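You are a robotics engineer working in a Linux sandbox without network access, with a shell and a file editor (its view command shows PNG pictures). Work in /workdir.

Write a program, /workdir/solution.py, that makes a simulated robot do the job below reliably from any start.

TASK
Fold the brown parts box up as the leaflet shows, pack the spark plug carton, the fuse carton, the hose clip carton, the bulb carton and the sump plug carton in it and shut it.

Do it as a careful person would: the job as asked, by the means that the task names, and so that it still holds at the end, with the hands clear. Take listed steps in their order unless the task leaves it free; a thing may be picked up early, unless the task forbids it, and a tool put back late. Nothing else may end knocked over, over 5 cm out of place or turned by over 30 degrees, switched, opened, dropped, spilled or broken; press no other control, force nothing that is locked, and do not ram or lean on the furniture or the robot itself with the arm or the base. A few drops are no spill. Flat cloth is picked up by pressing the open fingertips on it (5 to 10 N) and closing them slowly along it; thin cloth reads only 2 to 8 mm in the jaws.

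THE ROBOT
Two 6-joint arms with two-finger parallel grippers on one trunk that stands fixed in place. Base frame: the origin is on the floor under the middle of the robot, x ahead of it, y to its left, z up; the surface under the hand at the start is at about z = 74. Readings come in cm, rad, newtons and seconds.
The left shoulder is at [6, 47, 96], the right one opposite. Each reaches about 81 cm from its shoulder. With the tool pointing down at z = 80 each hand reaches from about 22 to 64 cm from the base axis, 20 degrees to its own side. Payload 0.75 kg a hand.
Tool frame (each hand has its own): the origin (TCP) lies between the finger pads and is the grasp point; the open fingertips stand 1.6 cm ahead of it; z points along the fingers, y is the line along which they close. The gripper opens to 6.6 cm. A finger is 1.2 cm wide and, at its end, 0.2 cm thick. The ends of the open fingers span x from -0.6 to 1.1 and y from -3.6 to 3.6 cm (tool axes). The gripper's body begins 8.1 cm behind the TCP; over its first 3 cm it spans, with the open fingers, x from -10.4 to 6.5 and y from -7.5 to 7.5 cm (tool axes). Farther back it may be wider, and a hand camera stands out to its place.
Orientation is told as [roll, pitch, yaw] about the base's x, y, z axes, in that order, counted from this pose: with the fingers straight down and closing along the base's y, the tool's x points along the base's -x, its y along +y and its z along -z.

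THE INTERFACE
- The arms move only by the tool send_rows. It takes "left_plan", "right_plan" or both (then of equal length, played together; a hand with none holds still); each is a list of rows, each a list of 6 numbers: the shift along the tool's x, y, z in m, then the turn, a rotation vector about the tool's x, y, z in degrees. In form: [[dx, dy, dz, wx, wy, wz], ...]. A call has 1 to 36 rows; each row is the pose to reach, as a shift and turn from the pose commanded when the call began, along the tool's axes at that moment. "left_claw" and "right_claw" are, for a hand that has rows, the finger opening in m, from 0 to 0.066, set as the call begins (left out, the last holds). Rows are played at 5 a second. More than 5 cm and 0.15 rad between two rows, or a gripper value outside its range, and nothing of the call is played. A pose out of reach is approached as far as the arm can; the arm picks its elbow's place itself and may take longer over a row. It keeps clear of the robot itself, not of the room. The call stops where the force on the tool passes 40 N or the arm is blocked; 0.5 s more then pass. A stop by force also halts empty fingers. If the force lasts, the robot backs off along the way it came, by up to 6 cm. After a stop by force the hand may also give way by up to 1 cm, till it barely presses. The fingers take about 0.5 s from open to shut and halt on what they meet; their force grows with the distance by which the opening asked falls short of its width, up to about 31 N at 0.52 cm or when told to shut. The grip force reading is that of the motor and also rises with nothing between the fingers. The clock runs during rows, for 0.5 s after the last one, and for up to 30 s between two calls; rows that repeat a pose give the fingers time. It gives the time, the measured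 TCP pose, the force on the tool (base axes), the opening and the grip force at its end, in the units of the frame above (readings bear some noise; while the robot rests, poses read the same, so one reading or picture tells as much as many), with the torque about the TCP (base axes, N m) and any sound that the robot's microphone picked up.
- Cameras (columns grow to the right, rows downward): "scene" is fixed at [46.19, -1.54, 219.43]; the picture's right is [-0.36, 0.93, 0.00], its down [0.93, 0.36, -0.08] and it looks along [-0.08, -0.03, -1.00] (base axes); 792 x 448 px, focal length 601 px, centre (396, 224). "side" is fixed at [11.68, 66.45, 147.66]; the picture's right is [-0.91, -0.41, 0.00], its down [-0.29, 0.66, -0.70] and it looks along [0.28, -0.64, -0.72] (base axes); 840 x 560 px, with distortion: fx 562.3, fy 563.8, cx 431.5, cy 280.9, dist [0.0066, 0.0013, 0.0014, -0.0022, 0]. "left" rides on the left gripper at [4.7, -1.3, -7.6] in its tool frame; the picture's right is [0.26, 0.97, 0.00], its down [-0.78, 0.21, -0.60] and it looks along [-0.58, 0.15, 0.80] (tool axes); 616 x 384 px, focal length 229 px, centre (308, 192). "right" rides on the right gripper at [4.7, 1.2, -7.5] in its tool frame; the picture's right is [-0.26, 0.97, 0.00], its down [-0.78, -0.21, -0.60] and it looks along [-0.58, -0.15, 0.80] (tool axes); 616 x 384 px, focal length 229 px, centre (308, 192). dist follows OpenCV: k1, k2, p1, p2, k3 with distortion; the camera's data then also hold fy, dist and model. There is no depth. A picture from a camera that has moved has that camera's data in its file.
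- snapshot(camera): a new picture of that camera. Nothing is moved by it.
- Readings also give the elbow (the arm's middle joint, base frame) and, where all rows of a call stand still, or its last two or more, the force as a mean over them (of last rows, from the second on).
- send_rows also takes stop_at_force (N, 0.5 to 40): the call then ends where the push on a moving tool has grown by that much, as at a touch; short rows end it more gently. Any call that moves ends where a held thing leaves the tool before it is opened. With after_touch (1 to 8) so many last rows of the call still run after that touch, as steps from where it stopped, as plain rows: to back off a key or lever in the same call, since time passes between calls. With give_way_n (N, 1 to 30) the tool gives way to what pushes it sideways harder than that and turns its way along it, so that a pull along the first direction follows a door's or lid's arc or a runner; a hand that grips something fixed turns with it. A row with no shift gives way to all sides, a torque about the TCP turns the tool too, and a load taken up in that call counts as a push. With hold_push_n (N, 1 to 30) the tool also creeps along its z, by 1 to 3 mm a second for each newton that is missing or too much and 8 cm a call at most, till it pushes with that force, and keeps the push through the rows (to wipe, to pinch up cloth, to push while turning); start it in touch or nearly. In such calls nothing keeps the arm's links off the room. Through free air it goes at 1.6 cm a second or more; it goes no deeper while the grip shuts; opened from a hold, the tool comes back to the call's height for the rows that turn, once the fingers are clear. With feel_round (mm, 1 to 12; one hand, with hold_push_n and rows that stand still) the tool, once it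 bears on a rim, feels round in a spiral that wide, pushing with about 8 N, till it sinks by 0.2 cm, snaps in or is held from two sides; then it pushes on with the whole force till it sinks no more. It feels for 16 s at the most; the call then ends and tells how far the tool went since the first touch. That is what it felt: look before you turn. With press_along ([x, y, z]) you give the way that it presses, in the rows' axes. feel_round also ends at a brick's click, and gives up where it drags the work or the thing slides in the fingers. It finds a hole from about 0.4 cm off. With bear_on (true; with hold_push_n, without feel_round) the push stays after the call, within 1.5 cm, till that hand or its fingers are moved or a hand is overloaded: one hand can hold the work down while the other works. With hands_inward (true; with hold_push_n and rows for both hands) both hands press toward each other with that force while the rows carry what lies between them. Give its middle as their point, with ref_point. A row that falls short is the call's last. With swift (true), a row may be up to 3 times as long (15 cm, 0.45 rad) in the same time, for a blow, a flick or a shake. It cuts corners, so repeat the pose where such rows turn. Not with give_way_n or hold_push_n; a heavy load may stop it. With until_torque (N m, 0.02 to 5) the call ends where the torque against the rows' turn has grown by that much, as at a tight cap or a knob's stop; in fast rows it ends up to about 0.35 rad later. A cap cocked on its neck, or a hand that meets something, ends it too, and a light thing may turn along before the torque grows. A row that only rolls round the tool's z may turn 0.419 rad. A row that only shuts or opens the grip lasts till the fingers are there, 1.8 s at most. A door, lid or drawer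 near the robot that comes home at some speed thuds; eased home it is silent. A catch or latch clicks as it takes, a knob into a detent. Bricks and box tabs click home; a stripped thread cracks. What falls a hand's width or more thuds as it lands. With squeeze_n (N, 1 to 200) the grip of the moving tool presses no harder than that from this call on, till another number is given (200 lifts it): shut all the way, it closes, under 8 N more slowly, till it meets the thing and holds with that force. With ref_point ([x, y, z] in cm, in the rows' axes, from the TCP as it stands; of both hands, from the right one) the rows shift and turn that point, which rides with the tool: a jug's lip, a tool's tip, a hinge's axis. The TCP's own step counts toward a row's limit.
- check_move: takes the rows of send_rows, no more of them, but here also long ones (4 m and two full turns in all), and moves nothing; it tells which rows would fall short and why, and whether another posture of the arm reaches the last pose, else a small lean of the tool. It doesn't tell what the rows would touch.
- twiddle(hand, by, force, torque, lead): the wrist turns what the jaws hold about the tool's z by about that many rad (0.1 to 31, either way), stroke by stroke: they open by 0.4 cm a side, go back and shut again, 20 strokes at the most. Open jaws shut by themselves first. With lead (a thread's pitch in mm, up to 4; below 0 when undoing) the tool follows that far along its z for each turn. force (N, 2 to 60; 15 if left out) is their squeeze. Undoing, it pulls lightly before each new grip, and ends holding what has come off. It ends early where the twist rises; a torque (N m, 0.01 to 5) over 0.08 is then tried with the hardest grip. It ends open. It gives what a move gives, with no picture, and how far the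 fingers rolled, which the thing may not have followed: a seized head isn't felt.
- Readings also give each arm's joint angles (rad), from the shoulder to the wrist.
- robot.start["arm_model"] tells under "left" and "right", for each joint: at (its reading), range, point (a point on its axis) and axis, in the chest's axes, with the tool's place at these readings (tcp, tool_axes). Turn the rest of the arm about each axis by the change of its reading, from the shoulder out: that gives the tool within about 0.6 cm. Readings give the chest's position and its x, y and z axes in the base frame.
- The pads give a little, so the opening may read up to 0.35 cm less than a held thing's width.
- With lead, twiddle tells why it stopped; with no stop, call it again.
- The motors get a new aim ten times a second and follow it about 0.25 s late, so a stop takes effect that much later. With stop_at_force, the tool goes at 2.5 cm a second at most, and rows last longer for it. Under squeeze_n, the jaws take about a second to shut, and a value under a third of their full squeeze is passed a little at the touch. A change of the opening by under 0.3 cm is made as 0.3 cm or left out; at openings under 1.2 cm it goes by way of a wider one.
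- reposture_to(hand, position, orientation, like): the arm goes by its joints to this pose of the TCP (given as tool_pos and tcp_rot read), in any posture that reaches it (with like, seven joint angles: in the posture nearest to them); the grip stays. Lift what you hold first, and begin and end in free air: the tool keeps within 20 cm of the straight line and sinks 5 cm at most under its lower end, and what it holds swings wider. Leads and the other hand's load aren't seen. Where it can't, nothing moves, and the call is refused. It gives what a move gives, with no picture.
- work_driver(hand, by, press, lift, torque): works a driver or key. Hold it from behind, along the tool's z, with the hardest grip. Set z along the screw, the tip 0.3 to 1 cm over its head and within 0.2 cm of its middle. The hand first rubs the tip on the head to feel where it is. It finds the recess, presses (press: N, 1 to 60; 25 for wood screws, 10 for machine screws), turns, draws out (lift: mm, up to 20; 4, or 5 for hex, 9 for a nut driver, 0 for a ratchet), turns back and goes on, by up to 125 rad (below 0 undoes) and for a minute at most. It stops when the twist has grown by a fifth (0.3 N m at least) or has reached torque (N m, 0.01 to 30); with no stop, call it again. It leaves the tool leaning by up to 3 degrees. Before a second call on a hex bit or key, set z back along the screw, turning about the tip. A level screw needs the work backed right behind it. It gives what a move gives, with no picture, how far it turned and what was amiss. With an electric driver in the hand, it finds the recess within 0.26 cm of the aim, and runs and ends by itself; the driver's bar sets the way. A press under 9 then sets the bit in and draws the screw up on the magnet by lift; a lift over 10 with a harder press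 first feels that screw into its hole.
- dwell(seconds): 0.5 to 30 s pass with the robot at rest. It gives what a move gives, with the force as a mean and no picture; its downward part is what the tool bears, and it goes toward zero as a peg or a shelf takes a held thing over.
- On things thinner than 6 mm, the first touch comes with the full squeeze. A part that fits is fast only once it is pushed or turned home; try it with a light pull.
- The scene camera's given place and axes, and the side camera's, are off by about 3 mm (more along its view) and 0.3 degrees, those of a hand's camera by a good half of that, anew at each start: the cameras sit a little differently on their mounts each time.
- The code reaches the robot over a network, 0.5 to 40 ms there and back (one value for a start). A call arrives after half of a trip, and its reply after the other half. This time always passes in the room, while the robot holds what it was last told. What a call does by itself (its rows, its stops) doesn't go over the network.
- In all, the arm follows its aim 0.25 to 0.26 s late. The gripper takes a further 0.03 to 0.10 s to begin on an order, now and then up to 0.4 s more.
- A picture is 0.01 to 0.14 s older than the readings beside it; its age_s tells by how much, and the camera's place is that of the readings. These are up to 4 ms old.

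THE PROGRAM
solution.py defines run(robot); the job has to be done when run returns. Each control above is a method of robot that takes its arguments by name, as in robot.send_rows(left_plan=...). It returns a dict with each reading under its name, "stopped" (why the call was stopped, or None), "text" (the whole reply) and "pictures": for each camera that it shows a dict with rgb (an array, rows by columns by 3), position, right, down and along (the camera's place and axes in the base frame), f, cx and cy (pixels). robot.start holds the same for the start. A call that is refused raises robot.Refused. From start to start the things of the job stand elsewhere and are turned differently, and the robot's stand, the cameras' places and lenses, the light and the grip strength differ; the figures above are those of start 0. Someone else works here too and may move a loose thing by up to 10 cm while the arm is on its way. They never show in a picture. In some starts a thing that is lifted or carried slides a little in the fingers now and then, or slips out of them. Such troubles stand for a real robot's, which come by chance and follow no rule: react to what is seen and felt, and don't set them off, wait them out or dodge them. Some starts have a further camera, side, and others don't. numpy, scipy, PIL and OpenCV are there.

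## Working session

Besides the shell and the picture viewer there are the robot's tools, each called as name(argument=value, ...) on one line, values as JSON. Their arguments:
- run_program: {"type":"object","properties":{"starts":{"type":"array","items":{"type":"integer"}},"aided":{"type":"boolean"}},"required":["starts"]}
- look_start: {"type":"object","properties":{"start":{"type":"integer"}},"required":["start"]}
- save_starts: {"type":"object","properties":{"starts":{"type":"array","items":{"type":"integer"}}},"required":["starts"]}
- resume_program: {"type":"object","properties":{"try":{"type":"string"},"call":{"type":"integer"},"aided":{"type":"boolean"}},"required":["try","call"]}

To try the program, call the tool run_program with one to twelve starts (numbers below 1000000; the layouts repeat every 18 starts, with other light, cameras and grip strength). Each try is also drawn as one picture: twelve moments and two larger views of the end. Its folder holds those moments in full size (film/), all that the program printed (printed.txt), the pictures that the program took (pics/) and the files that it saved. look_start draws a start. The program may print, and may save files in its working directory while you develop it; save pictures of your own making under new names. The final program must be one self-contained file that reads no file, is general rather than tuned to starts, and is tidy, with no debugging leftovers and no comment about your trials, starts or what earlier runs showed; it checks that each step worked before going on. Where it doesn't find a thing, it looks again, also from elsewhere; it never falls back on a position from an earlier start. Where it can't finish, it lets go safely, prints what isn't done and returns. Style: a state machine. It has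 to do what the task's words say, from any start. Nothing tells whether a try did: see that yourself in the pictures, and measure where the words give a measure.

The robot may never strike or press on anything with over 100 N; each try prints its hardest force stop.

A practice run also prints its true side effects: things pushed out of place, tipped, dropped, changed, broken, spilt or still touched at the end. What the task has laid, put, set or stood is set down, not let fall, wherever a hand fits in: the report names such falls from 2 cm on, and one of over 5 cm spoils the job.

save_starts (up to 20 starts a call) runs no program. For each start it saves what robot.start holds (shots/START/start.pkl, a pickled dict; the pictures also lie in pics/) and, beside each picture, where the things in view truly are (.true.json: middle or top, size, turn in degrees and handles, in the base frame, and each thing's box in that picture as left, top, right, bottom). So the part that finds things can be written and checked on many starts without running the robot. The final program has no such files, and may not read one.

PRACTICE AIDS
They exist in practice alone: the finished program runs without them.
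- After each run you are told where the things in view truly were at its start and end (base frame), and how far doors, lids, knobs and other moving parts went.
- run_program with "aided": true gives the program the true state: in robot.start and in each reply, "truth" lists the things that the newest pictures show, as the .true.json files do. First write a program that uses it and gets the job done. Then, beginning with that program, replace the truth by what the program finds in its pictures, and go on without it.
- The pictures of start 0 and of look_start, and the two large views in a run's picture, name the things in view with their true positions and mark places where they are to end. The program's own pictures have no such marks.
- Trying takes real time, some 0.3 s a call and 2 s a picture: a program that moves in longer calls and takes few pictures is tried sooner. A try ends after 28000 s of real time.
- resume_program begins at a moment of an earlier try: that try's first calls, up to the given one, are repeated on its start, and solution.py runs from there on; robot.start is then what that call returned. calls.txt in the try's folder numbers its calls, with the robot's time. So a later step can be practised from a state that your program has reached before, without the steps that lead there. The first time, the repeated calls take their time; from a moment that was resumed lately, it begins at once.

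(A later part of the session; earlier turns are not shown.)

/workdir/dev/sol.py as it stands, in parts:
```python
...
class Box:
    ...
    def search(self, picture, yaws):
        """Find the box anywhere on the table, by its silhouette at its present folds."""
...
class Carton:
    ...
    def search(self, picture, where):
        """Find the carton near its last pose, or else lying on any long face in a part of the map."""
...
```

```bash
cd /workdir/src; cat c_*.py
```

```text
# ---------------------------------------------------------------- the arms

OPEN = 6.6
FINGERTIP = vec(0.25, 0, 1.6)
FINGERTIP_CORNERS = np.array([(0.85, -OPEN / 2, 1.6), (0.85, OPEN / 2, 1.6)])
TOOL_DOWN = np.diag([-1.0, 1.0, -1.0])
LINKS = np.array([(0, 0, 0), (5.955, 0, 30), (0, 0, 30), (0, 0, 0), (0, 0, 0), (0, 0, 19.97)])
JOINT_RANGE = np.array([(-3.05, 3.05), (-1.81, 1.22), (0.04, 3.1), (-3.05, 3.05), (-1.83, 2.19), (-3.05, 3.05)])
STIFFNESS = vec(43, 265, 227, 30, 80, 20)  # N m / rad
SAG = vec(0, 0.00185, 0.0015, 0.01, 0.0035, 0)  # rad per N m of the arm's own weight
FRICTION = vec(0.0045, 0.002, 0.007, 0.003, 0.0025, 0.003)  # rad by which a joint trails its aim
FRICTION_GAIN = vec(0, 0.001, 0, 0, 0, 0)

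Plan = namedtuple('Plan', 'arm rows claw push learn')


def gripper_points(gap):
    """Points on the gripper in its tool frame: rail, both cameras, wrist and fingers."""
    blocks = (((-1.5, 2), (-7.5, 7.5), (-10, -7.2)), ((2, 6.8), (-2.6, 2.6), (-10, -7.2)),
              ((-11.2, -6.5), (-2.2, 2.2), (-13.3, -9)), ((-3, 3), (-3, 3), (-22, -10)))
    fingers = [(0.25 + across * min(0.6 + 0.32 * up, 2.7),
                side * (gap / 2 + 0.07 * up + outer * min(0.2 + 0.43 * up, 2.4)), 1.6 - up)
               for up in np.arange(0, 8.9, 0.55) for across in (-1, 0, 1) for side in (-1, 1) for outer in (0, 1)]
    return np.vstack([grid(*block, step=1.5) for block in blocks] + [fingers])


class Arm:
    """One arm: its kinematics, its calibration, and aims that make up for its soft joints."""

    def __init__(self, name, reply):
        self.name, self.side = name, 1 if name == 'left' else -1
        self.shoulder = vec(6, 47 * self.side, 96)
        self.joint_axes = np.array([-self.side * Z, Y, Y, -self.side * Z, Y, -self.side * Z])
        self.offset = np.zeros(6)  # true joint angles less the readings
        self.mount = np.zeros(6)  # shift and turn of the camera on the tool
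        self.read(reply)
        self.restart()

    def read(self, reply):
        turn = Rotation.from_euler('xyz', reply[self.name + '_tcp_rot']).as_matrix()
        self.reading = Pose(vec(*reply[self.name + '_tool_pos']), turn @ TOOL_DOWN)
        self.q = np.delete(reply[self.name + '_joint angles'], 2)
        implied = self.inverse(self.reading)
        if implied is not None and abs(implied - self.q).max() < 0.004:
            self.q = (self.q + implied) / 2
        self.force = vec(*reply[self.name + '_ft_force'])
        self.gap = reply[self.name + '_finger_gap']

    def restart(self):
        """Take the place where the arm stands as its aim, as the robot does after a stop."""
        self.wanted, self.goal = self.q, self.pose
        self.sent = self.q + self.lag(self.q, 0)
        self.bias, self.heading, self.push = np.zeros(6), np.zeros(6), np.zeros(3)

    def chain(self, q):
        """The tool's pose, and each joint's axis and a point on it."""
        p, R, axes, pivots = self.shoulder, np.eye(3), [], []
        for angle, axis, link in zip(q, self.joint_axes, LINKS):
            axes.append(R @ axis)
            pivots.append(p)
            R = R @ rot(axis * angle)
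            p = p + R @ link
        return Pose(p, R), np.array(axes), np.array(pivots)

    def forward(self, q):
        return self.chain(q)[0]

    @property
    def pose(self):
        return self.forward(self.q + self.offset)

    def wrist(self, pose):
        return pose.p - pose.R @ LINKS[5] - self.shoulder

    def inverse(self, pose):
        wrist, upper, lower = self.wrist(pose), np.linalg.norm(LINKS[1]), LINKS[2, 2]
        bend = (wrist @ wrist - upper ** 2 - lower ** 2) / (2 * upper * lower)
        if abs(bend) > 1:
            return None
        bend, crook = math.acos(bend), math.atan2(LINKS[1, 0], LINKS[1, 2])
        swing = math.atan2(wrist[1], wrist[0])
        tip = (math.atan2(math.hypot(*wrist[:2]), wrist[2]) - crook
               - math.atan2(lower * math.sin(bend), upper + lower * math.cos(bend)))
        M = (rot(Z * swing) @ rot(Y * (tip + bend + crook))).T @ pose.R
        return vec(swing, tip, bend + crook, math.atan2(M[1, 2], M[0, 2]), math.acos(np.clip(M[2, 2], -1, 1)),
                   math.atan2(M[2, 1], -M[2, 0])) * self.joint_axes.sum(1)

    def reaches(self, pose, margin=0.0):
        q = self.inverse(pose)
        return q is not None and (abs(q - self.offset - JOINT_RANGE.mean(1)) < np.ptp(JOINT_RANGE, 1) / 2 - margin).all()

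    def solve(self, pose):
        """Joint readings at which the tool truly has a pose."""
        if not self.reaches(pose):
            raise Trouble(f'the {self.name} arm cannot reach {np.round(pose.p).tolist()}')
        return self.inverse(pose) - self.offset

    def raised(self, pose, height):
        """A pose lifted by a height, and drawn toward the shoulder if it would be too far."""
        wrist = self.wrist(pose) + Z * height
        excess = max(0, math.hypot(*wrist[:2]) - math.sqrt(58 ** 2 - wrist[2] ** 2))
        return Pose(pose.p + Z * height - unit(wrist * [1, 1, 0]) * excess, pose.R)

    def lag(self, q, heading):
        """How far the joints stay behind their aims, by weight and by friction."""
        (p, R), axes, pivots = self.chain(q)
        load = np.zeros(6)
        for mass, centre, joints in ((1.2, pivots[2], 2), (0.9, pivots[3], 3), (0.9, p - R @ [1, 0, 12], 6)):
            load[:joints] += mass * 0.098 * np.cross(axes[:joints], centre - pivots[:joints])[:, 2]
        return SAG * load + heading * (FRICTION + FRICTION_GAIN * abs(load))

    def aim(self, q, push):
        """Joint aims that bring the arm to q and let its fingertips push with a force there."""
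        self.heading = np.clip(self.heading + (q - self.wanted) / 0.002, -1, 1)
        self.wanted = q
        (p, R), axes, pivots = self.chain(q)
        torque = np.cross(axes, p + R @ FINGERTIP - pivots) @ push / 100
        aims = q + self.lag(q, self.heading) + self.bias + torque / STIFFNESS
        return aims.clip(JOINT_RANGE[:, 0] + 0.012, JOINT_RANGE[:, 1] - 0.012)

    def line(self, poses, step=1.0, turn=0.1, rest=0, claw=None, push=None, learn=False):
        """Plan straight moves through poses, so many cm and rad a row, then some rows of rest."""
        rows, a = [], self.goal
        for b in poses:
            count = math.ceil(max(1, np.linalg.norm(b.p - a.p) / step, turn_between(a.R, b.R) / turn))
            whole = rotvec(a.R.T @ b.R)
            for share in np.arange(1, count + 1) / count:
                rows.append(self.solve(Pose(a.p + (b.p - a.p) * share, a.R @ rot(whole * share))))
            a = b
        self.goal = a
        return Plan(self, rows + rows[-1:] * rest, claw, push, learn)

    def swing(self, pose, rest=0, claw=None):
        """Plan a move through free air in which all joints turn evenly."""
        followed = self.q + self.lag(self.q, self.heading)
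        if not self.push.any() and np.linalg.norm(self.forward(followed).p - self.forward(self.sent).p) > 1.1:
            self.sent = followed  # the robot has cut an aim short
        way = self.solve(pose) - self.wanted
        poses = [self.forward(self.wanted + way * k / 8) for k in range(9)]
        count = math.ceil(8 * max(max(np.linalg.norm(a.p - b.p) / 3.5, turn_between(a.R, b.R) / 0.125, 0.1)
                                  for a, b in zip(poses, poses[1:])))
        self.goal, self.bias = pose, np.zeros(6)
        rows = [self.wanted + way * min(1, k / count) for k in range(1, count + rest + 1)]
        return Plan(self, rows, claw, np.zeros(3), False)

    def camera(self, on_tool, q):
        """The camera's true pose, from its told pose in the tool frame and the joint readings."""
        p, R = self.forward(q + self.offset)
        return Pose(p + R @ (on_tool.p + self.mount[:3]), R @ rot(self.mount[3:]) @ on_tool.R)


class Rig:
    """Plays the arms' plans on the robot and takes its pictures."""

    def __init__(self, robot):
        self.robot = robot
        self.arms = [Arm(name, robot.start) for name in HANDS]
        self.scene_pose = None
        self.carrying = None  # the arm that holds a carton, and the pose in which it took it

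    def take(self, reply):
        for arm in self.arms:
            arm.read(reply)
        return reply

    def dwell(self, seconds):
        self.take(self.robot.dwell(seconds=seconds))

    def reposture(self, arm, position):
        """Go to a place with the fingers down; afterwards the arm's aim is known exactly."""
        q = arm.inverse(Pose(position, TOOL_DOWN))
        self.take(self.robot.reposture_to(hand=arm.name, position=position.tolist(), orientation=[0, 0, 0],
                                          like=np.insert(q, 2, 0).tolist()))
        arm.restart()
        arm.sent = q

    def play(self, *plans, **options):
        count = max(len(plan.rows) for plan in plans)
        before = {plan.arm: plan.arm.q for plan in plans}
        aims = []
        for arm, rows, _, push, _ in plans:
            change = 0 if push is None else push - arm.push
            aims.append([arm.sent] + [arm.aim(rows[min(k, len(rows) - 1)], arm.push + change * min(1, (k + 1) / min(count, 3)))
                                      for k in range(count)])
            arm.push = arm.push + change
        rows = self.subdivide(list(before), np.array(aims).swapaxes(0, 1))
        options.update({plan.arm.name + '_claw': plan.claw / 100 for plan in plans if plan.claw is not None})
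        while rows:
            rows = rows[self.send(list(before), rows[:36], options):]
        for arm in (plan.arm for plan in plans if plan.learn):
            trailing = (abs(arm.q - before[arm]) > 0.004) & (abs(arm.heading) > 0.9)
            arm.bias += 0.8 * (arm.wanted - arm.q) * trailing

    @staticmethod
    def subdivide(arms, aims):
        """Rows of joint aims, with rows put in where a step is longer than the robot takes."""
        rows = []
        for a, b in zip(aims, aims[1:]):
            for count in range(1, 40):
                between = [a + (b - a) * k / count for k in range(count + 1)]
                poses = [[arm.forward(row[k]) for row in between] for k, arm in enumerate(arms)]
                if all(np.linalg.norm(m.p - n.p) < 4.5 and turn_between(m.R, n.R) < 0.14
                       for each in poses for m, n in zip(each, each[1:])):
                    break
            rows += between[1:]
        return rows

    def send(self, arms, rows, options):
        """Send rows of joint aims as one call; tell how many of them are done with."""
        plans = {}
        for k, arm in enumerate(arms):
            p, R = arm.forward(arm.sent)
            plans[arm.name + '_plan'] = [[*(R.T @ (pose.p - p) / 100).tolist(), *np.degrees(rotvec(R.T @ pose.R)).tolist()]
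                                         for pose in (arm.forward(row[k]) for row in rows)]
        reply = self.take(self.robot.send_rows(**plans, **options))
        for k, arm in enumerate(arms):
            arm.sent = rows[-1][k]
        if not reply['stopped']:
            return len(rows)
        lost_hold = 'left the tool' in reply['text']
        if self.carrying or not lost_hold:
            for arm in self.arms:
                arm.restart()
            raise Trouble(reply['stopped'])
        aims = np.array([arm.sent for arm in self.arms])
        for arm in self.arms:
            arm.sent = arm.q + arm.lag(arm.q, 0)
        done = int(re.search(r'in row (\d+)', reply['text'])[1])
        aims[[self.arms.index(arm) for arm in arms]] = rows[min(done, len(rows)) - 1]
        self.send(self.arms, self.subdivide(self.arms, np.array([[arm.sent for arm in self.arms], aims]))[:36], {})
        return done

    def settle(self, arm, tolerance):
        """Shift the aims until the arm's readings meet its goal."""
        for _ in range(3):
            if np.linalg.norm(arm.pose.p - arm.goal.p) < tolerance:
                return
            if arm.force[2] > 14 and arm.pose.p[2] > arm.goal.p[2] + 0.4:
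                raise Trouble(f'the {arm.name} hand has come down on something')
            short = arm.wanted - arm.q
            behind = short * arm.heading > 0
            beyond = ~behind & (abs(short) > 0.0012)
            arm.bias += short * (behind + 0.7 * beyond)
            arm.heading = np.where(beyond, np.sign(short), arm.heading)
            self.play(Plan(arm, [arm.wanted] * 2, None, None, False))

    def hand_picture(self, arm):
        picture = Picture(self.robot.snapshot(camera=arm.name)['pictures'][arm.name])
        (p, R), (eye, axes) = arm.reading, picture.pose
        picture.on_tool = Pose(R.T @ (eye - p), R.T @ axes)
        picture.pose = arm.camera(picture.on_tool, arm.q)
        picture.slack = (0.5, 1.2) if np.linalg.norm(arm.push) > 3 else (0.15, 0.4)
        return picture

    def scene_picture(self):
        return Picture(self.robot.snapshot(camera='scene')['pictures']['scene'], self.scene_pose, (0.03, 0.03))

    def calibrate(self, sightings):
        """Fit joint offsets and camera mounts to each arm's sightings of the blank.

        Gives the shift and the turn about the origin's vertical by which the blank was misplaced.
        """
        def errors(values):
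            shift, turn = vec(*values[24:26], 0), rot(Z * values[26])
            parts = [values / np.concatenate([np.repeat([0.03, 0.2, 0.004], [6, 3, 3])] * 2 + [[0.7, 0.7, 0.007]])]
            for arm, own, (views, tips) in zip(self.arms, values[:24].reshape(2, 12), sightings):
                arm.offset, arm.mount = own[:6], own[6:]
                for q, picture in views:
                    p, R = arm.camera(picture.on_tool, q)
                    parts += [(p - turn @ picture.pose.p - shift) / 0.08, rotvec(R @ (turn @ picture.pose.R).T) / 0.004]
                lens = copy.copy(picture)
                lens.pose = Pose(picture.on_tool.p + own[6:9], rot(own[9:]) @ picture.on_tool.R)
                parts.append((lens.project(FINGERTIP_CORNERS) - tips).ravel() / 0.8)
            return np.concatenate(parts)

        values = least_squares(errors, np.zeros(27), loss='soft_l1', f_scale=2, x_scale='jac').x
        if np.median(abs(errors(values))) > 1.5:
            raise Trouble('the hand cameras disagree about the blank')
        for arm in self.arms:
            arm.goal = arm.forward(arm.wanted + arm.offset)
        return vec(*values[24:26], 0), values[26]
```

```bash
cd /workdir/src; cat d_*.py
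```

```text
# ---------------------------------------------------------------- moving about the bench

NO_PUSH = np.zeros(3)
PLATFORM_EDGE, PLATFORM_TOP = 18.0, 83.3  # the robot's own deck overhangs the bench
# Where the box is worked on, with y toward the front arm's side, and where hands come low around it.
Place = namedtuple('Place', 'x y room')
FOLDING_PLACE = Place(40.3, 3.6, (((-19, 19), (-24, 26)), ((-3.5, 10), (-34, 0)), ((-4.5, 4.5), (0, 38))))
LID_PLACE = FOLDING_PLACE._replace(y=4.2)
PACKING_PLACE = Place(35.5, 2.5, (((-4.5, 4.5), (0, 43)),))
ROOM_FOR_BLANK = (((-17.5, 17.5), (-15.5, 27)), ((-12, 12), (-21, 33.5)))
# Offset from the blank's middle, lean away from the arm, lean across, and roll, for the left hand.
CALIBRATION_VIEWS = (((-3, 10, 15), 0.3, 0, 0), ((2, 8, 10), 0.5, 0.4, 70), ((-6, 6, 10), 0, -0.4, -70),
                     ((-3, 2, 10), 0.6, -0.3, -20), ((-2, 6, 9), 0.7, -0.6, 60), ((-4, 14, 11), 0, 0.3, 30))


class Workplace(Rig):
    """Knows where things are, and moves the hands in the box frame.

    The front arm is the one on the front wall's side, the rear arm the one on the lid's.
    """

    def __init__(self, robot):
        super().__init__(robot)
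        self.box = self.bench = self.leaflet = None
        self.cartons = [Carton(name) for name in CARTONS]
        self.packed = []

    @property
    def front(self):
        return self.arms[self.box.mirror < 0]

    @property
    def rear(self):
        return self.arms[self.box.mirror > 0]

    def other(self, arm):
        return self.arms[arm is self.arms[0]]

    def tool(self, point, fingers, x=X, finger=None, gap=OPEN, depth=1.6):
        """The pose that brings to a point the middle between the fingers, or the finger on one side."""
        axes = self.box.axes
        R = frame(axes @ fingers, axes @ x)
        y = 0 if finger is None else gap / 2 * np.sign(R[:, 1] @ axes @ finger)
        return Pose(self.box.world(point) - R @ [FINGERTIP[0], y, depth], R)

    def plan(self, arm, poses, push=None, **how):
        return arm.line(poses, push=None if push is None else self.box.axes @ push, **how)

    def go(self, arm, poses, push=None, **how):
        self.play(self.plan(arm, poses, push, **how))

    def swing(self, arm, pose, **how):
        self.play(arm.swing(pose, **how))

    def rise(self, arm, height, **how):
        self.go(arm, [arm.raised(arm.goal, height)], step=2.5, **how)

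    def draw_back(self, arm, distance, **how):
        self.go(arm, [Pose(arm.goal.p - arm.goal.R[:, 2] * distance, arm.goal.R)], step=2.5, **how)

    def relax(self, arm):
        self.go(arm, [arm.goal], NO_PUSH, rest=2)

    def reach(self, arm, pose, above, claw, tolerance=0.15):
        """Come down on a pose from above and settle there."""
        self.swing(arm, arm.raised(pose, above), claw=claw)
        self.go(arm, [pose], step=2, rest=1, learn=True)
        self.settle(arm, tolerance)

    def pinch(self, arm, what):
        self.go(arm, [arm.goal], claw=0, rest=4)
        if not 0.08 < arm.gap < 0.6:
            raise Trouble(f'the fingers missed the {what}')

    def stand_by(self, arm, x=X):
        """Wait above the arm's own end of the blank."""
        y, height = (-18, 11) if arm is self.front else (27, 11 + 22 * sin(self.box.angle['back']))
        self.swing(arm, self.tool((0, y, height), lean(22, y * Y), x))

    def hold_down(self, arm, y, tilt=30):
        """Press on the middle line of the box with closed fingers, so that it stays put."""
        def fingertips(z):
            return self.tool((0, y, z), lean(tilt, -Y if arm is self.front else Y))

        self.stand_by(self.other(arm))
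        self.swing(arm, fingertips(9.5), claw=0, rest=1)
        self.check_box_unmoved()
        self.go(arm, [fingertips(1.5)], step=2, rest=1, learn=True)
        self.settle(arm, 0.3)
        self.go(arm, [fingertips(0.4)], step=0.3, rest=1)
        self.go(arm, [arm.goal], -22 * Z, rest=2)

    def let_go(self, arm, height=9):
        self.relax(arm)
        self.rise(arm, height)

    def stow(self, *arms):
        """Take hands out over the bench's ends, where they hide nothing."""
        for arm in arms:
            if arm.goal.p[2] < TABLE + 22:
                self.rise(arm, TABLE + 22 - arm.goal.p[2])
        self.play(*(arm.swing(Pose(vec(20, 66 * arm.side, 104), TOOL_DOWN), claw=OPEN) for arm in arms))

    def obstacles(self, but=None, box=None):
        others = [each.points() for each in self.cartons if each is not but]
        return cKDTree(np.vstack([(box or self.box).surface()] + others))

    def crowding(self, arm, pose, gap, obstacles):
        """By how much the gripper comes too near to anything, at a pose and on the way down to it."""
        poses = [arm.raised(pose, height) for height in (3, 7)] + [pose]
        if not all(arm.reaches(each, 0.06) for each in poses):
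            return math.inf
        shape = np.tile(gripper_points(gap), (len(poses), 1))
        points = np.vstack([each.p + gripper_points(gap) @ each.R.T for each in poses])
        (x, _, z), up = points.T, FINGERTIP[2] - shape[:, 2]
        on_leaflet = self.leaflet[map_index(points + X * (1.5 - 0.8 * (z - TABLE))[:, None])]
        distance = np.min([obstacles.query(points, distance_upper_bound=2)[0],
                           np.hypot((x - PLATFORM_EDGE).clip(0), (z - PLATFORM_TOP).clip(0)) - 0.3,
                           np.linalg.norm((points - arm.shoulder)[:, :2], axis=1) - 11,
                           np.where(up > 2, z - TABLE - 0.6, 2), np.where(on_leaflet, -1, 2)], 0)
        return np.max(0.35 + 0.07 * up.clip(0, 10) - distance)

    def pressing(self, arm, tracks, obstacles):
        """Poses in which the closed fingertips press along the first of some tracks that they can.

        The obstacles are given for the beginning, the middle and the end of the way.
        """
        for points, tilt, swing in product(tracks, (22, 32, 10, 42, 50), (0, 30, -30, 60, -60, 90, -90)):
            R = frame(lean(tilt, rot(Z * math.radians(swing)) @ (arm.shoulder - points[0]) * [1, 1, 0]), -X)
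            poses = [Pose(point - R @ FINGERTIP, R) for point in points]
            if all(self.crowding(arm, Pose(p + 0.3 * Z, R), 0, near) < 0.1 and arm.inverse(Pose(p, R))[4] > 0.35
                   for (p, _), near in zip((poses[0], poses[len(poses) // 2], poses[-1]), obstacles)):
                return poses
        raise Trouble(f'the {arm.name} hand cannot press at {np.round(tracks[0][0]).tolist()}')

    # ---- seeing

    def overviews(self):
        """Pictures of the bench: from the fixed cameras, then from the hands, which must be stowed."""
        yield self.scene_picture()
        if 'side' in self.robot.start['pictures']:
            yield Picture(self.robot.snapshot(camera='side')['pictures']['side'])
        for arm in self.arms:
            for x, y in ((32, 40), (50, 36), (38, 14)):
                pose = Pose(vec(x, y * arm.side, TABLE), frame(lean(20, arm.side * Y), -X))
                self.swing(arm, arm.raised(pose, 24), claw=OPEN, rest=2)
                yield self.hand_picture(arm)
            self.stow(arm)

    def find_blank(self):
        self.bench, self.leaflet = bench_maps(self.scene_picture())
        for picture in self.overviews():
            box = Box(vec(FOLDING_PLACE.x, 0, TABLE), math.pi)
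            if box.search(picture, np.radians(np.arange(0, 360, 3))):
                self.box = Box(box.centre, box.yaw)
                if self.box.fit([picture], shift=(2, 4)) > 0.5:
                    return
        raise Trouble('the blank is not to be seen')

    def sight_blank(self, arm):
        """Locate the hand's camera against the blank from several poses, and its fingertips."""
        views, pictures = [], []
        for offset, away, across, roll in CALIBRATION_VIEWS:
            point = self.box.centre + vec(*offset) * [1, arm.side, 1]
            out = unit((point - arm.shoulder) * [1, 1, 0])
            axes = frame(-Z + out * away + np.cross(Z, out) * across * arm.side,
                         rot(Z * math.radians(roll * arm.side)) @ -out)
            self.swing(arm, arm.raised(Pose(point, axes), 0), claw=OPEN, rest=2)
            picture = self.hand_picture(arm)
            pictures.append(picture)
            expected = picture.project(arm.pose.p + FINGERTIP_CORNERS @ arm.pose.R.T)
            picture.slack = (2, 8)
            if self.box.fit([picture], shift=(1e-3, 1e-3), reaches=(40, 30, 20, 12, 8, 5, 4, 3, 3)) > 0.45:
                views.append((arm.q, picture))
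        self.stow(arm)
        if len(views) < 4:
            raise Trouble(f'the {arm.name} camera does not find the blank')
        return views, fingertip_pixels(pictures, expected)

    def calibrate_on_blank(self):
        shift, turn = self.calibrate([self.sight_blank(arm) for arm in self.arms])
        self.box.centre, self.box.yaw = rot(Z * turn) @ self.box.centre + shift, self.box.yaw + turn
        scene = self.scene_picture()
        scene.slack = (0.35, 0.3)
        if self.box.fit([scene], shift=(1e-3, 1e-3), reaches=(8, 6, 4, 3, 3)) < 0.5:
            raise Trouble('the blank has been moved')
        self.scene_pose = scene.pose

    def find_cartons(self):
        """Locate every carton that is not packed yet; the hands must be stowed."""
        missing = [carton for carton in self.cartons if carton not in self.packed]
        for picture in self.overviews():
            missing = [carton for carton in missing if not carton.search(picture, self.bench)]
            if not missing:
                return self.stow_all()
        raise Trouble(f'the {missing[0].name} carton is not to be seen')

    def stow_all(self, but=None):
        out = [arm for arm in self.arms if arm is not but and abs(arm.goal.p[1]) < 62]
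        if out:
            self.stow(*out)

    def look(self, ranges=None, viewer=None):
        """Update the box's pose, and the angles of the hinges named with the range each may be in.

        If an angle stays in doubt, the viewer, a free hand, looks again from higher up.
        """
        ranges, pictures = ranges or {}, []
        for again in (False, True):
            if again:
                self.rise(viewer, 7, claw=OPEN, rest=1)
            pictures += [self.hand_picture(arm) for arm in self.arms if abs(arm.goal.p[1]) < 45]
            pictures.append(self.scene_picture())
            if self.box.fit(pictures, ignore=ranges) < 0.3:
                self.find_box_again(pictures, ranges)
            lead = min([self.box.scan(pictures, hinge, *span) for hinge, span in ranges.items()], default=99)
            self.box.fit(pictures, loose=ranges, reaches=(5, 4, 3))
            if lead > 5 or viewer is None:
                break
        return self.box.angle

    def check_box_unmoved(self):
        centre, yaw = self.box.centre, self.box.yaw
        self.look()
        if np.linalg.norm(self.box.centre - centre) + 15 * abs(wrap(self.box.yaw - yaw)) > 2.5:
            raise Trouble('the box has been moved')

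    def find_box_again(self, pictures, ranges):
        for picture in pictures[::-1]:
            box = copy.deepcopy(self.box)
            if (box.search(picture, box.yaw + np.radians(np.arange(-45, 46, 3)))
                    and box.fit(pictures, ignore=ranges, shift=(2, 5)) > 0.3):
                self.box = box
                return
        raise Trouble('the box is not to be seen')

    # ---- shifting the box

    def placed(self, place, share=1.0):
        """A copy of the box that has come a share of the way to a place, square to the robot."""
        box = copy.deepcopy(self.box)
        box.centre = box.centre + share * (vec(place.x, place.y * box.mirror, TABLE) - box.centre)
        box.yaw += share * wrap(math.pi * (box.mirror > 0) - box.yaw)
        return box

    def is_at(self, place, slack, y):
        """Whether the box is square, and its middle line at some y near enough to where it should be."""
        goal = self.placed(place)
        off = goal.world(y * Y) - self.box.world(y * Y)
        return (abs(vec(*off[:2], math.degrees(goal.yaw - self.box.yaw))) < slack * vec(1.0, 1.1, 3.0)).all()

    def drag_box(self, place):
        """Press a fingertip of each hand on the card and slide it to a place."""
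        boxes = [self.placed(place, share) for share in np.linspace(0, 1, 13)]
        obstacles = [self.obstacles(box=box) for box in boxes[::6]]
        front = (-3, 0, 3) if self.box.angle['front'] > 5 else (-15, -10, -3)
        front, rear = ((-3,), (5,)) if self.box.angle['back'] > 5 else (front, (24, 17, 10))
        paths = {arm: self.pressing(arm, [[box.world((0, y, 0.4)) for box in boxes] for y in choices], obstacles)
                 for arm, choices in ((self.front, front), (self.rear, rear))}
        for arm, path in paths.items():
            self.swing(arm, arm.raised(path[0], 10), claw=0)
        self.look()
        if np.linalg.norm(self.box.centre - boxes[0].centre) > 1.5:
            return
        self.play(*(arm.line([arm.raised(path[0], 1)], step=2, rest=1, learn=True) for arm, path in paths.items()))
        self.play(*(arm.line(path[:1], step=0.3, rest=2, push=-8 * Z) for arm, path in paths.items()))
        ways = {arm: (path[-1].p - path[0].p) / max(0.7, np.linalg.norm(path[-1].p - path[0].p))
                for arm, path in paths.items()}
        self.play(*(arm.line(path[1:] + [Pose(path[-1].p + 0.3 * ways[arm], path[-1].R)], step=2, rest=1,
                             push=5 * ways[arm] - 11 * Z) for arm, path in paths.items()))
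        self.box = boxes[-1]
        self.play(*(arm.line([arm.goal], rest=2, push=NO_PUSH) for arm in paths))
        self.play(*(arm.line([arm.raised(arm.goal, 11)], step=2.5) for arm in paths))
        self.look()

    def room_needed(self, place):
        """Map of where the blank slides on its way to a place, and where the hands come low there."""
        needed = np.zeros(MAP_POINTS.shape[:2], bool)
        for share in np.linspace(0, 1, 9):
            local = self.placed(place, share).local(MAP_POINTS)
            for (x0, x1), (y0, y1) in ROOM_FOR_BLANK + place.room * int(share):
                needed |= (local[..., 0] > x0) & (local[..., 0] < x1) & (local[..., 1] > y0) & (local[..., 1] < y1)
        return needed
```

```bash
cd /workdir/runs; grep -n "latch_front\|clamp_front" 074_start{19,28,20}/out.txt; sed -n 355,364p 074_start19/calls.txt; sed -n 60,130p 074_start20/out.txt | cut -c1-200
```

```text
074_start19/out.txt:70:  clamp_front @337 t=561
074_start19/out.txt:71:  latch_front @357 t=570
074_start19/out.txt:87:  clamp_front @413 t=661
074_start19/out.txt:90:  latch_front @445 t=673
074_start19/out.txt:106:  clamp_front @501 t=763
074_start19/out.txt:108:  latch_front @529 t=774
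074_start28/out.txt:53:  clamp_front @268 t=465
074_start28/out.txt:54:  latch_front @288 t=473
074_start28/out.txt:88:  clamp_front @389 t=635
074_start28/out.txt:89:  latch_front @409 t=644
074_start20/out.txt:46:  clamp_front @229 t=419
074_start20/out.txt:47:  latch_front @249 t=429
074_start20/out.txt:66:  clamp_front @316 t=532
074_start20/out.txt:68:  latch_front @344 t=543
355 570.2 s snapshot
356 570.3 s snapshot
357 570.3 s snapshot
358 571.5 s send_rows
359 574.2 s send_rows
360 576.4 s send_rows
361 577.7 s send_rows
362 579.4 s send_rows
363 580.5 s send_rows
364 581.9 s send_rows
  drag_box @286 t=487
      look@291 box [41.5   4.07] 184.4 err [-0.    0.17] 0.4 
      look@299 box [39.98  3.17] 181.5 err [-0.02  0.17] 0.5 
  hold_down['right', 2.5] @299 t=506
      look@304 box [39.98  3.13] 181.5 err [-0.02  0.13] 0.5 
  roll_front @309 t=517
  clamp_front @316 t=532
   !! call 317 stopped: stopped in row 3 (left hand): the held thing left the tool; the commanded pose is now the measured one | clock: 533.6 left_tool_pos: [34.03, 9.47, 78.71] left_tcp_rot: [-0.152,
  latch_front @344 t=543
   !! call 358 heard: click, click
      look@368 box [40.61  3.82] 185.7 err [-0.09  0.12] -0.3 front=90(89.5)
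back_ears @368 t=579
  drag_box @368 t=579
      look@373 box [40.66  3.77] 185.6 err [-0.04  0.07] -0.4 
      look@381 box [40.68  2.99] 181.7 err [-0.02  0.09] -0.3 
  sweep_back_ear[1, 156] @385 t=604
      look@395 box [41.03  2.64] 181.7 err [0.03 0.14] -0.3 near back ear=102(101.9)
  sweep_back_ear[-1, 156] @395 t=630
      look@406 box [41.08  2.64] 181.7 err [-0.02  0.14] -0.3 far back ear=94(92.6)
lid_panels @409 t=662
      look@412 box [41.17  2.64] 181.7 err [0.07 0.14] -0.3 
  drag_box @412 t=662
      look@417 box [41.17  2.62] 181.7 err [0.07 0.12] -0.3 
      look@425 box [40.43  4.37] 179.5 err [0.03 0.07] 0.5 
  hold_down['left', 15.5, 38] @425 t=678
      look@430 box [40.44  4.37] 179.5 err [0.04 0.07] 0.5 
  start_panel['right', 42, 0.3] @434 t=690
   !! call 440 stopped: stopped in row 3 (left hand): the force on the tool passed its limit at 40 N (the readings are from after the stop); the commanded pose is now the measured one | clock: 698.9 l
Could not fold the lid's wings and flap: stopped in row 3 (left hand): the force on the tool passed its limit at 40 N (the readings are from after the stop); the commanded pose is now the measured one
come_clear @440 t=699
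take_stock['LID_PANELS'] @451 t=722
      look@452 box [40.48  4.38] 179.9 err [-0.02  0.08] -0.1 
       spark plug [27.03 42.17 75.15] [9.  2.3 2.3] err [0.03 0.37 0.05] 1 tilt 0
       fuse [42.86 44.89 75.  ] [7.  2.8 2. ] err [0.06 0.29 0.  ] -3 tilt 0
       hose clip [54.29 32.05 75.2 ] [6.5 3.4 2.4] err [0.09 0.35 0.  ] -0 tilt 0
       bulb [ 44.33 -40.95  75.1 ] [6.  3.4 2.2] err [0.13 0.05 0.  ] -3 tilt 0
       sump plug [ 33.62 -35.96  75.1 ] [5.5 4.  2.2] err [ 0.02 -0.06  0.  ] -0 tilt 0
      look@456 box [40.48  4.4 ] 179.9 err [-0.02  0.1 ] -0.1 flap=3(0.4) near wing=0(0.0) far wing=1(0.3)
lid_panels @456 t=727
      look@458 box [40.48  4.41] 179.9 err [-0.02  0.11] -0.1 
  hold_down['left', 15.5, 38] @458 t=727
      look@463 box [40.49  4.41] 179.9 err [-0.01  0.11] -0.1 
  start_panel['right', 42, 0.3] @469 t=747
   !! call 475 stopped: stopped in row 2 (left hand): the force on the tool passed its limit at 40 N (the readings are from after the stop); the commanded pose is now the measured one | clock: 754.9 l
Could not fold the lid's wings and flap: stopped in row 2 (left hand): the force on the tool passed its limit at 40 N (the readings are from after the stop); the commanded pose is now the measured one
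come_clear @475 t=755
take_stock['LID_PANELS'] @486 t=778
      look@487 box [40.44  4.43] 180.8 err [0.04 0.13] -0.2 
       spark plug [27.06 42.1  75.15] [9.  2.3 2.3] err [0.06 0.3  0.05] 1 tilt 0
       fuse [42.88 44.9  75.  ] [7.  2.8 2. ] err [0.08 0.3  0.  ] -4 tilt 0
       hose clip [54.19 32.03 75.2 ] [6.5 3.4 2.4] err [-0.01  0.33  0.  ] -0 tilt 0
       bulb [ 44.33 -40.97  75.1 ] [6.  3.4 2.2] err [0.13 0.03 0.  ] -3 tilt 0
       sump plug [ 33.63 -35.94  75.1 ] [5.5 4.  2.2] err [ 0.03 -0.04  0.  ] -0 tilt 0
      look@491 box [40.43  4.46] 180.8 err [0.03 0.16] -0.2 flap=2(0.5) near wing=0(0.1) far wing=1(0.4)
lid_panels @491 t=783
      look@493 box [40.43  4.46] 180.8 err [0.03 0.16] -0.2 
  hold_down['left', 15.5, 38] @493 t=783
      look@498 box [40.43  4.45] 180.9 err [0.03 0.15] -0.1 
  start_panel['right', 42, 0.3] @505 t=803
      ground -0.10
      look@520 box [39.93  4.46] 182.7 err [0.03 0.06] -0.3 near front ear=83(90.3) near wing=13(12.5)
  crease_lid_panel['near wing', 150] @520 t=822
      look@531 box [39.88  4.5 ] 182.7 err [-0.02  0.1 ] -0.3 near front ear=82(90.3) near wing=103(92.3)
  start_panel['right', 42, 0.3] @532 t=848
      ground -0.10
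      look@549 box [39.88  4.53] 182.7 err [-0.02  0.03] -0.3 near front ear=82(90.3) near wing=103(92.2) far wing=17(16.9)
  crease_lid_panel['far wing', 150] @549 t=869
      look@560 box [39.93  4.53] 182.7 err [0.03 0.13] -0.3 near front ear=82(90.3) far wing=91(91.9)
  start_panel['right', 42, 0.3] @561 t=896
      ground -0.03
      look@576 box [39.9   4.57] 182.6 err [0.   0.17] -0.4 flap=18(17.0) near front ear=81(90.3)
```

```bash
cd /workdir/src; grep -n "PANELS" -A45 b_*.py | sed -n 1,110p
```

```text
163:    return name is not None and (name == hinge or carried_by(hinge, PANELS[name].parent))
164-
165-
166-def rim_samples():
167-    """Points along the rims of both faces: panel, point, direction, face, and whether it is a cut."""
168-    samples = []
169:    for number, (name, panel) in enumerate(PANELS.items()):
170:        hinges = [each for other, each in PANELS.items() if name in (other, each.parent) and each.parent]
171-        for a, b in zip(panel.outline, np.roll(panel.outline, -1, 0)):
172-            count = int(np.linalg.norm(b - a) / 0.5)
173-            for x, y in (a + (b - a) * (k + 0.5) / count for k in range(count)):
174-                cut = all(abs(np.cross(vec(x, y, 0) - each.pivot, each.axis)[2]) > 0.01 for each in hinges)
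175-                if not (name == 'inner' and y < -18.5 and 3.6 < abs(x) < 7.6):  # the tabs stand out there
176-                    samples += [(number, (x, y, CARD * (0.5 + 0.35 * face)), (*unit(b - a), 0), face, cut)
177-                                for face in (-1, 1)]
178-    return [np.array(column) for column in zip(*samples)]
179-
180-
181-def half_planes(outline):
182-    along = unit(np.roll(outline, -1, 0) - outline)
183-    out = np.column_stack([along[:, 1], -along[:, 0]])
184-    return np.resize(np.column_stack([out, -dot(out, outline)]), (8, 3))
185-
186-
187:PANELS = blank_panels()
188:HINGES = list(PANELS)[1:]
189:CARRIES = np.array([[carried_by(hinge, name) for hinge in HINGES] for name in PANELS])
190-RIM_PANEL, RIM_POINT, RIM_ALONG, RIM_FACE, RIM_CUT = rim_samples()
191:BOUNDS = np.array([half_planes(panel.outline) for panel in PANELS.values()])
192-Contour = namedtuple('Contour', 'panel point pixel normal free')
193-
194-
195-class Box:
196-    """Where the box lies and how far its hinges are folded.
197-
198-    The box frame is mirrored if need be, so that its x always points to the robot.
199-    """
200-
201-    def __init__(self, centre, yaw):
202-        self.centre, self.yaw = centre, yaw
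203-        self.mirror = -1 if math.cos(yaw) > 0 else 1
204-        self.angle = dict.fromkeys(HINGES, 0.0)
205-
206-    @property
207-    def axes(self):
208-        return rot(Z * self.yaw) * [self.mirror, 1, 1]
209-
210-    def world(self, points):
211-        return self.centre + np.asarray(points, float) @ self.axes.T
212-
213-    def local(self, points):
214-        return (points - self.centre) @ self.axes
215-
216-    def frames(self):
217-        """Turns and shifts that take each panel from the flat blank into the room."""
218-        frames = {'floor': (self.axes, self.centre)}
219-        for name in HINGES:
220:            panel = PANELS[name]
221-            (R, t), fold = frames[panel.parent], rot(panel.axis * math.radians(self.angle[name]))
222-            frames[name] = R @ fold, t + R @ (panel.pivot - fold @ panel.pivot)
223-        return [np.array(column) for column in zip(*frames.values())]
224-
225-    def surface(self):
226-        """Points all over the card."""
227-        flat = grid((-15.4, 15.4), (-18.5, 30.9), step=0.4)
228-        within = (BOUNDS @ np.column_stack([flat, np.ones(len(flat))]).T).max(1) <= 0
229-        flat = np.column_stack([flat, np.full(len(flat), CARD / 2)])
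230-        return np.vstack([flat[inside] @ R.T + t for inside, R, t in zip(within, *self.frames())])
231-
232-    def shadow(self, eye):
233-        """The panels' outlines as they fall on the table when seen from a point."""
234:        for panel, R, t in zip(PANELS.values(), *self.frames()):
235-            rays = np.insert(panel.outline, 2, CARD / 2, 1) @ R.T + t - eye
236-            yield eye + rays * (TABLE - eye[2]) / rays[:, 2:]
237-
238-    def contour(self, picture):
239-        """The rims that show against the room (free) or against card well behind them."""
240-        (R, t), eye = self.frames(), picture.pose.p
241-        point = np.einsum('nij,nj->ni', R[RIM_PANEL], RIM_POINT) + t[RIM_PANEL]
242-        along, face = np.einsum('nij,nj->ni', R[RIM_PANEL], RIM_ALONG), R[RIM_PANEL, :, 2]
243-        out, face, view = np.cross(along, face) * self.mirror, face * RIM_FACE[:, None], unit(eye - point)
244-        across = unit(np.cross(along, view))
245-        across *= np.sign(dot(across, face + out))[:, None]
246-        face_seen, cut_seen = dot(view, face) > 0, dot(view, out) > 0
247-        cut_width = CARD * dot(view, out) * picture.data['f'] / np.linalg.norm(eye - point, axis=1)
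248-        ridge = face_seen & RIM_CUT & (cut_width > 2.5) & (point[:, 2] > TABLE + 1)
249-        shown = (ridge | (face_seen != cut_seen)) & (picture.sample('clear', picture.project(point)[None])[0] > 0)
250-        panel, point, along, across, ridge = (each[shown] for each in (RIM_PANEL, point, along, across, ridge))
251-        origin = np.einsum('pji,pj->pi', R, eye - t)[:, None]
252-
253-        def depth_behind(targets):
254-            rays = (targets - eye) @ R
255-            with np.errstate(all='ignore'):
256-                ratio = (CARD / 2 - origin[..., 2]) / rays[..., 2]
257-                spot = origin + rays * ratio[..., None]
258-                spot[..., 2] = 1
259-                hit = (ratio > 0) & ((spot @ BOUNDS.transpose(0, 2, 1)).max(2) <= 0)
260-            hit[panel, np.arange(len(panel))] = False
261-            return (np.where(hit, ratio, np.inf).min(0) - 1) * np.linalg.norm(targets - eye, axis=1)
262-
263-        behind = np.minimum(depth_behind(point + 0.2 * across), depth_behind(point + 0.38 * across))
264-        keep = (depth_behind(point) > -0.6) & ((behind > 1.2) | ridge)
265-        pixel = picture.project(point)
266-        normal = unit(picture.project(point + 0.05 * along) - pixel)[:, ::-1] * [1, -1]
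267-        normal *= np.sign(dot(normal, picture.project(point + 0.05 * across) - pixel))[:, None]
268-        return Contour(panel[keep], point[keep], pixel[keep], normal[keep], (np.isinf(behind) & ~ridge)[keep])
269-
270-    def search(self, picture, yaws):
271-        """Find the box anywhere on the table, by its silhouette at its present folds."""
272-        seen = picture.from_above('card') - picture.from_above('table')
```

```bash
cd /workdir/runs; awk '$1>=425 && $1<=441 || $1>=463 && $1<=476 || $1>=498 && $1<=516' 074_start20/trace.txt | cut -c1-200; echo; for d in 074_*; do echo -n "$d "; grep "start_panel" $d/trace.txt | python3 -c "
import sys,re,numpy as np
m={}
for l in sys.stdin:
    F=np.array(re.search(r'F \[(.*?)\]',l)[1].split(),float); k=l.split()[2].split('/')[0]
    m[k]=max(m.get(k,0),round(np.linalg.norm(F),1))
print(m)"; done
```

```text
426 680 lid_panels/hold_down r rows 5 goal [-0.25 27.6  12.48] off [ 0.08  0.21 -0.32] F [ 3.09  1.73 -0.1 ] push [0. 0. 0.] gap 0.0
427 682 lid_panels/hold_down l rows 8 goal [-0.25 14.51 10.76] off [ 0.2  -0.06 -0.3 ] F [ 3.22 -2.77  1.1 ] push [0. 0. 0.] gap 0.0
431 685 lid_panels/hold_down l rows 6 goal [-0.25 14.51  2.76] off [-0.11  0.05  0.01] F [ 3.34 -3.87  0.6 ] push [0. 0. 0.] gap 0.0
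432 686 lid_panels/hold_down l rows 5 goal [-0.25 14.51  1.66] off [-0.23  0.2   0.37] F [-0.81  0.89  1.3 ] push [0. 0. 0.] gap 0.0
433 687 lid_panels/hold_down l rows 3 goal [-0.25 14.51  1.66] off [-0.21  0.07  0.01] F [-0.61  1.29 23.6 ] push [  0.   0. -22.] gap 0.0
434 690 lid_panels r rows 13 goal [-0.   27.83 12.39] off [ 0.04  0.23 -0.25] F [-2.59 -0.92 -1.3 ] push [0. 0. 0.] gap 0.0
435 692 lid_panels/start_panel r rows 5 goal [12.31 20.6  10.17] off [ 0.01 -0.03 -0.25] F [-2.28 -1.72 -0.5 ] push [0. 0. 0.] gap 6.45
436 694 lid_panels/start_panel r rows 5 goal [12.31 20.6   3.17] off [ 0.1  -0.04  0.06] F [-1.4  -0.11  1.4 ] push [0. 0. 0.] gap 6.45
437 695 lid_panels/start_panel r rows 5 goal [12.11 20.6   1.72] off [0.27 0.18 0.18] F [ 6.61 10.16 21.2 ] push [ 0.  0. -2.] gap 6.49
438 697 lid_panels/start_panel r rows 4 goal [11.51 20.6   1.59] off [0.77 0.17 0.28] F [15.52  9.24 27.1 ] push [-3.  0. -2.] gap 6.59
439 698 lid_panels/start_panel l rows 3 goal [-0.25 14.51  1.66] off [-0.19  0.1   0.03] F [-11.2   0.3  27.3] push [  6.  -0. -27.] gap 0.0
439 698 lid_panels/start_panel r rows 3 goal [11.41 20.6   1.59] off [0.85 0.09 0.32] F [24.73  7.43 25.3 ] push [-10.  -0.  -2.] gap 6.59
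440 699 lid_panels/start_panel l rows 7 goal [-0.25 14.51  1.66] off [-0.17  0.12  0.04] F [-0.8   0.49  3.9 ] push [  6.01   0.   -27.  ] gap 0.0
440 699 lid_panels/start_panel r rows 7 goal [11.34 20.6   2.68] off [-0.23  0.42 -0.75] F [1.3  0.21 1.9 ] push [-10.02   0.    -0.78] gap 6.47
441 700 come_clear l rows 3 goal [-0.45 14.63  1.69] off [-0.09 -0.06  0.01] F [0.49 1.1  1.  ] push [0. 0. 0.] gap 0.0
464 739 lid_panels/hold_down l rows 6 goal [-0.25 14.51  2.76] off [ 0.6   0.06 -0.46] F [ 2.61 -4.39  1.2 ] push [0. 0. 0.] gap 0.0
465 740 lid_panels/hold_down l rows 2 goal [-0.25 14.51  2.76] off [-0.54  0.22  0.26] F [-0.9  0.4 -0.9] push [0. 0. 0.] gap 0.0
466 741 lid_panels/hold_down l rows 2 goal [-0.25 14.51  2.76] off [-0.05 -0.01  0.2 ] F [-2.61  3.79 -1.8 ] push [0. 0. 0.] gap 0.0
467 742 lid_panels/hold_down l rows 5 goal [-0.25 14.51  1.66] off [-0.   -0.01  0.25] F [ 2.91 -3.39  2.1 ] push [0. 0. 0.] gap 0.0
468 744 lid_panels/hold_down l rows 3 goal [-0.25 14.51  1.66] off [-0.01 -0.03  0.1 ] F [ 1.6 -0.8 21.4] push [  0.   0. -22.] gap 0.0
469 747 lid_panels r rows 13 goal [ 0.   27.83 12.39] off [ 0.03  0.02 -0.24] F [-3.4  -0.61 -1.8 ] push [0. 0. 0.] gap 6.45
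470 748 lid_panels/start_panel r rows 5 goal [12.31 20.6  10.17] off [-0.01 -0.13 -0.16] F [-1.5 -1.3 -1. ] push [0. 0. 0.] gap 6.45
471 750 lid_panels/start_panel r rows 5 goal [12.31 20.6   3.17] off [ 0.07 -0.07 -0.07] F [ 0.1 -0.1  2. ] push [0. 0. 0.] gap 6.45
472 751 lid_panels/start_panel r rows 5 goal [12.11 20.6   1.72] off [0.29 0.17 0.15] F [ 6.39  7.21 14.9 ] push [ 0.  0. -2.] gap 6.51
473 753 lid_panels/start_panel r rows 4 goal [11.51 20.6   1.57] off [0.85 0.12 0.27] F [16.78  9.83 25.8 ] push [-3.  0. -2.] gap 6.59
474 754 lid_panels/start_panel l rows 3 goal [-0.25 14.51  1.66] off [-0.05 -0.06 -0.02] F [-10.7    0.88  29.4 ] push [  6.  -0. -27.] gap 0.0
474 754 lid_panels/start_panel r rows 3 goal [11.41 20.6   1.57] off [0.57 0.12 0.33] F [25.19  7.05 26.4 ] push [-10.  -0.  -2.] gap 6.61
475 755 lid_panels/start_panel l rows 7 goal [-0.25 14.51  1.66] off [-0.1  -0.06 -0.02] F [ 0.8 -1.8  2.4] push [  6.01   0.   -27.  ] gap 0.0
475 755 lid_panels/start_panel r rows 7 goal [11.34 20.6   2.67] off [-0.31  0.51 -0.79] F [0.9 0.8 0.6] push [-10.02  -0.    -0.78] gap 6.49
476 756 come_clear l rows 3 goal [-0.37 14.47  1.67] off [-0.01  0.02  0.04] F [-0.2 -1.1  1.6] push [0. 0. 0.] gap 0.0
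499 794 lid_panels/hold_down l rows 6 goal [-0.25 14.51  2.76] off [ 0.49  0.13 -0.24] F [ 2.75 -3.34  2.2 ] push [0. 0. 0.] gap 0.0
500 795 lid_panels/hold_down l rows 2 goal [-0.25 14.51  2.76] off [-0.59 -0.21  0.19] F [-0.4  -0.09 -1.4 ] push [0. 0. 0.] gap 0.0
501 796 lid_panels/hold_down l rows 2 goal [-0.25 14.51  2.76] off [ 0.1  -0.12 -0.32] F [ 0.77 -2.11  0.5 ] push [0. 0. 0.] gap 0.0
502 797 lid_panels/hold_down l rows 2 goal [-0.25 14.51  2.76] off [0.04 0.06 0.17] F [ 0.1 -0.2 -2. ] push [0. 0. 0.] gap 0.0
503 799 lid_panels/hold_down l rows 5 goal [-0.25 14.51  1.66] off [0.05 0.14 0.05] F [ 3.25 -3.65  1.8 ] push [0. 0. 0.] gap 0.0
504 800 lid_panels/hold_down l rows 3 goal [-0.25 14.51  1.66] off [-0.02  0.17 -0.03] F [-1.45  3.12 18.9 ] push [  0.   0. -22.] gap 0.0
505 803 lid_panels r rows 13 goal [ 0.   27.83 12.39] off [ 0.11 -0.14  0.14] F [-0.31 -0.4  -0.5 ] push [0. 0. 0.] gap 6.45
506 805 lid_panels/start_panel r rows 5 goal [12.31 20.6  10.17] off [ 0.28 -0.33  0.02] F [-1.62 -1.48 -0.8 ] push [0. 0. 0.] gap 6.45
507 806 lid_panels/start_panel r rows 5 goal [12.31 20.6   3.17] off [ 0.32 -0.05 -0.08] F [-0.2  0.3  0.9] push [0. 0. 0.] gap 6.45
508 807 lid_panels/start_panel r rows 2 goal [12.31 20.6   3.17] off [-0.1  -0.07 -0.04] F [1.33 2.18 1.2 ] push [0. 0. 0.] gap 6.45
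509 809 lid_panels/start_panel r rows 5 goal [12.11 20.6   1.72] off [ 0.02 -0.04  0.13] F [ 4.99  5.83 12.3 ] push [ 0.  0. -2.] gap 6.49
510 810 lid_panels/start_panel r rows 4 goal [11.51 20.6   1.57] off [ 0.53 -0.11  0.31] F [15.08  5.27 17.1 ] push [-3. -0. -2.] gap 6.59
511 811 lid_panels/start_panel l rows 3 goal [-0.25 14.51  1.66] off [0.09 0.2  0.02] F [-8.92 -1.57 25.3 ] push [  6.   0. -27.] gap 0.0
511 811 lid_panels/start_panel r rows 3 goal [11.41 20.6   1.57] off [ 0.35 -0.05  0.34] F [21.43  2.08 20.6 ] push [-10.  -0.  -2.] gap 6.59
512 813 lid_panels/start_panel l rows 7 goal [-0.25 14.51  1.66] off [0.08 0.19 0.01] F [-9.8   0.15 25.8 ] push [  6.01   0.   -27.  ] gap 0.0
512 813 lid_panels/start_panel r rows 7 goal [11.34 20.6   2.66] off [-0.16  0.13 -0.29] F [14.78 -1.72 -2.2 ] push [-10.02  -0.    -0.78] gap 6.59
513 816 lid_panels/start_panel l rows 13 goal [-0.25 14.51  1.66] off [ 0.07  0.17 -0.  ] F [-10.69   0.76  26.  ] push [  6.01   0.   -27.  ] gap 0.0
513 816 lid_panels/start_panel r rows 13 goal [11.3  19.77  2.58] off [-0.44  0.54 -0.31] F [14.81  0.38  0.5 ] push [-10.02  -0.    -0.78] gap 6.59
514 818 lid_panels/start_panel l rows 4 goal [-0.25 14.51  1.66] off [0.03 0.19 0.01] F [-6.48  1.6  28.4 ] push [  3.34   0.   -27.  ] gap 0.0
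514 818 lid_panels/start_panel r rows 4 goal [11.07 19.77  3.4 ] off [-0.34  0.48 -0.32] F [ 7.1   0.09 -5.  ] push [-5.57 -0.   -0.43] gap 6.59
515 820 lid_panels/start_panel l rows 9 goal [-0.25 14.51  1.66] off [0.03 0.19 0.01] F [-4.1   0.06 26.2 ] push [  2.97  -0.   -27.  ] gap 0.0
515 820 lid_panels/start_panel r rows 9 goal [10.21 19.77  4.8 ] off [ 0.    0.46 -0.44] F [ 9.31  0.86 -0.8 ] push [-4.95 -0.   -1.22] gap 6.59
516 821 lid_panels/start_panel l rows 2 goal [-0.25 14.51  1.66] off [0.03 0.19 0.01] F [-2.06  2.43 26.5 ] push [  0.   0. -27.] gap 0.0
516 821 lid_panels/start_panel r rows 2 goal [10.51 19.77  4.8 ] off [-0.01 -0.01 -0.1 ] F [-1.91 -0.67 -0.3 ] push [0. 0. 0.] gap 6.45

074_start19 {'raise_side': np.float64(31.0), 'raise_front': np.float64(29.9)}
074_start20 {'raise_side': np.float64(31.3), 'raise_front': np.float64(27.0), 'lid_panels': np.float64(37.2)}
074_start21 {'raise_side': np.float64(30.4), 'raise_front': np.float64(28.7), 'lid_panels': np.float64(30.4)}
074_start22 {'raise_side': np.float64(29.9), 'raise_front': np.float64(32.8), 'lid_panels': np.float64(33.2)}
074_start23 {'raise_side': np.float64(32.2), 'raise_front': np.float64(29.3), 'lid_panels': np.float64(30.1)}
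074_start25 {'raise_side': np.float64(33.9), 'raise_front': np.float64(32.4), 'lid_panels': np.float64(36.6)}
074_start26 {'raise_side': np.float64(36.0), 'raise_front': np.float64(27.1), 'lid_panels': np.float64(37.2)}
074_start27 {'raise_side': np.float64(38.1), 'raise_front': np.float64(28.2), 'lid_panels': np.float64(35.8)}
074_start28 {'raise_side': np.float64(32.2), 'raise_front': np.float64(28.8)}
074_start31 {'raise_side': np.float64(27.4), 'raise_front': np.float64(33.2), 'lid_panels': np.float64(32.3)}
074_start33 {'raise_side': np.float64(33.5), 'raise_front': np.float64(28.7), 'lid_panels': np.float64(32.4)}
074_start35 {'raise_side': np.float64(32.2), 'raise_front': np.float64(29.4), 'lid_panels': np.float64(32.3)}
```

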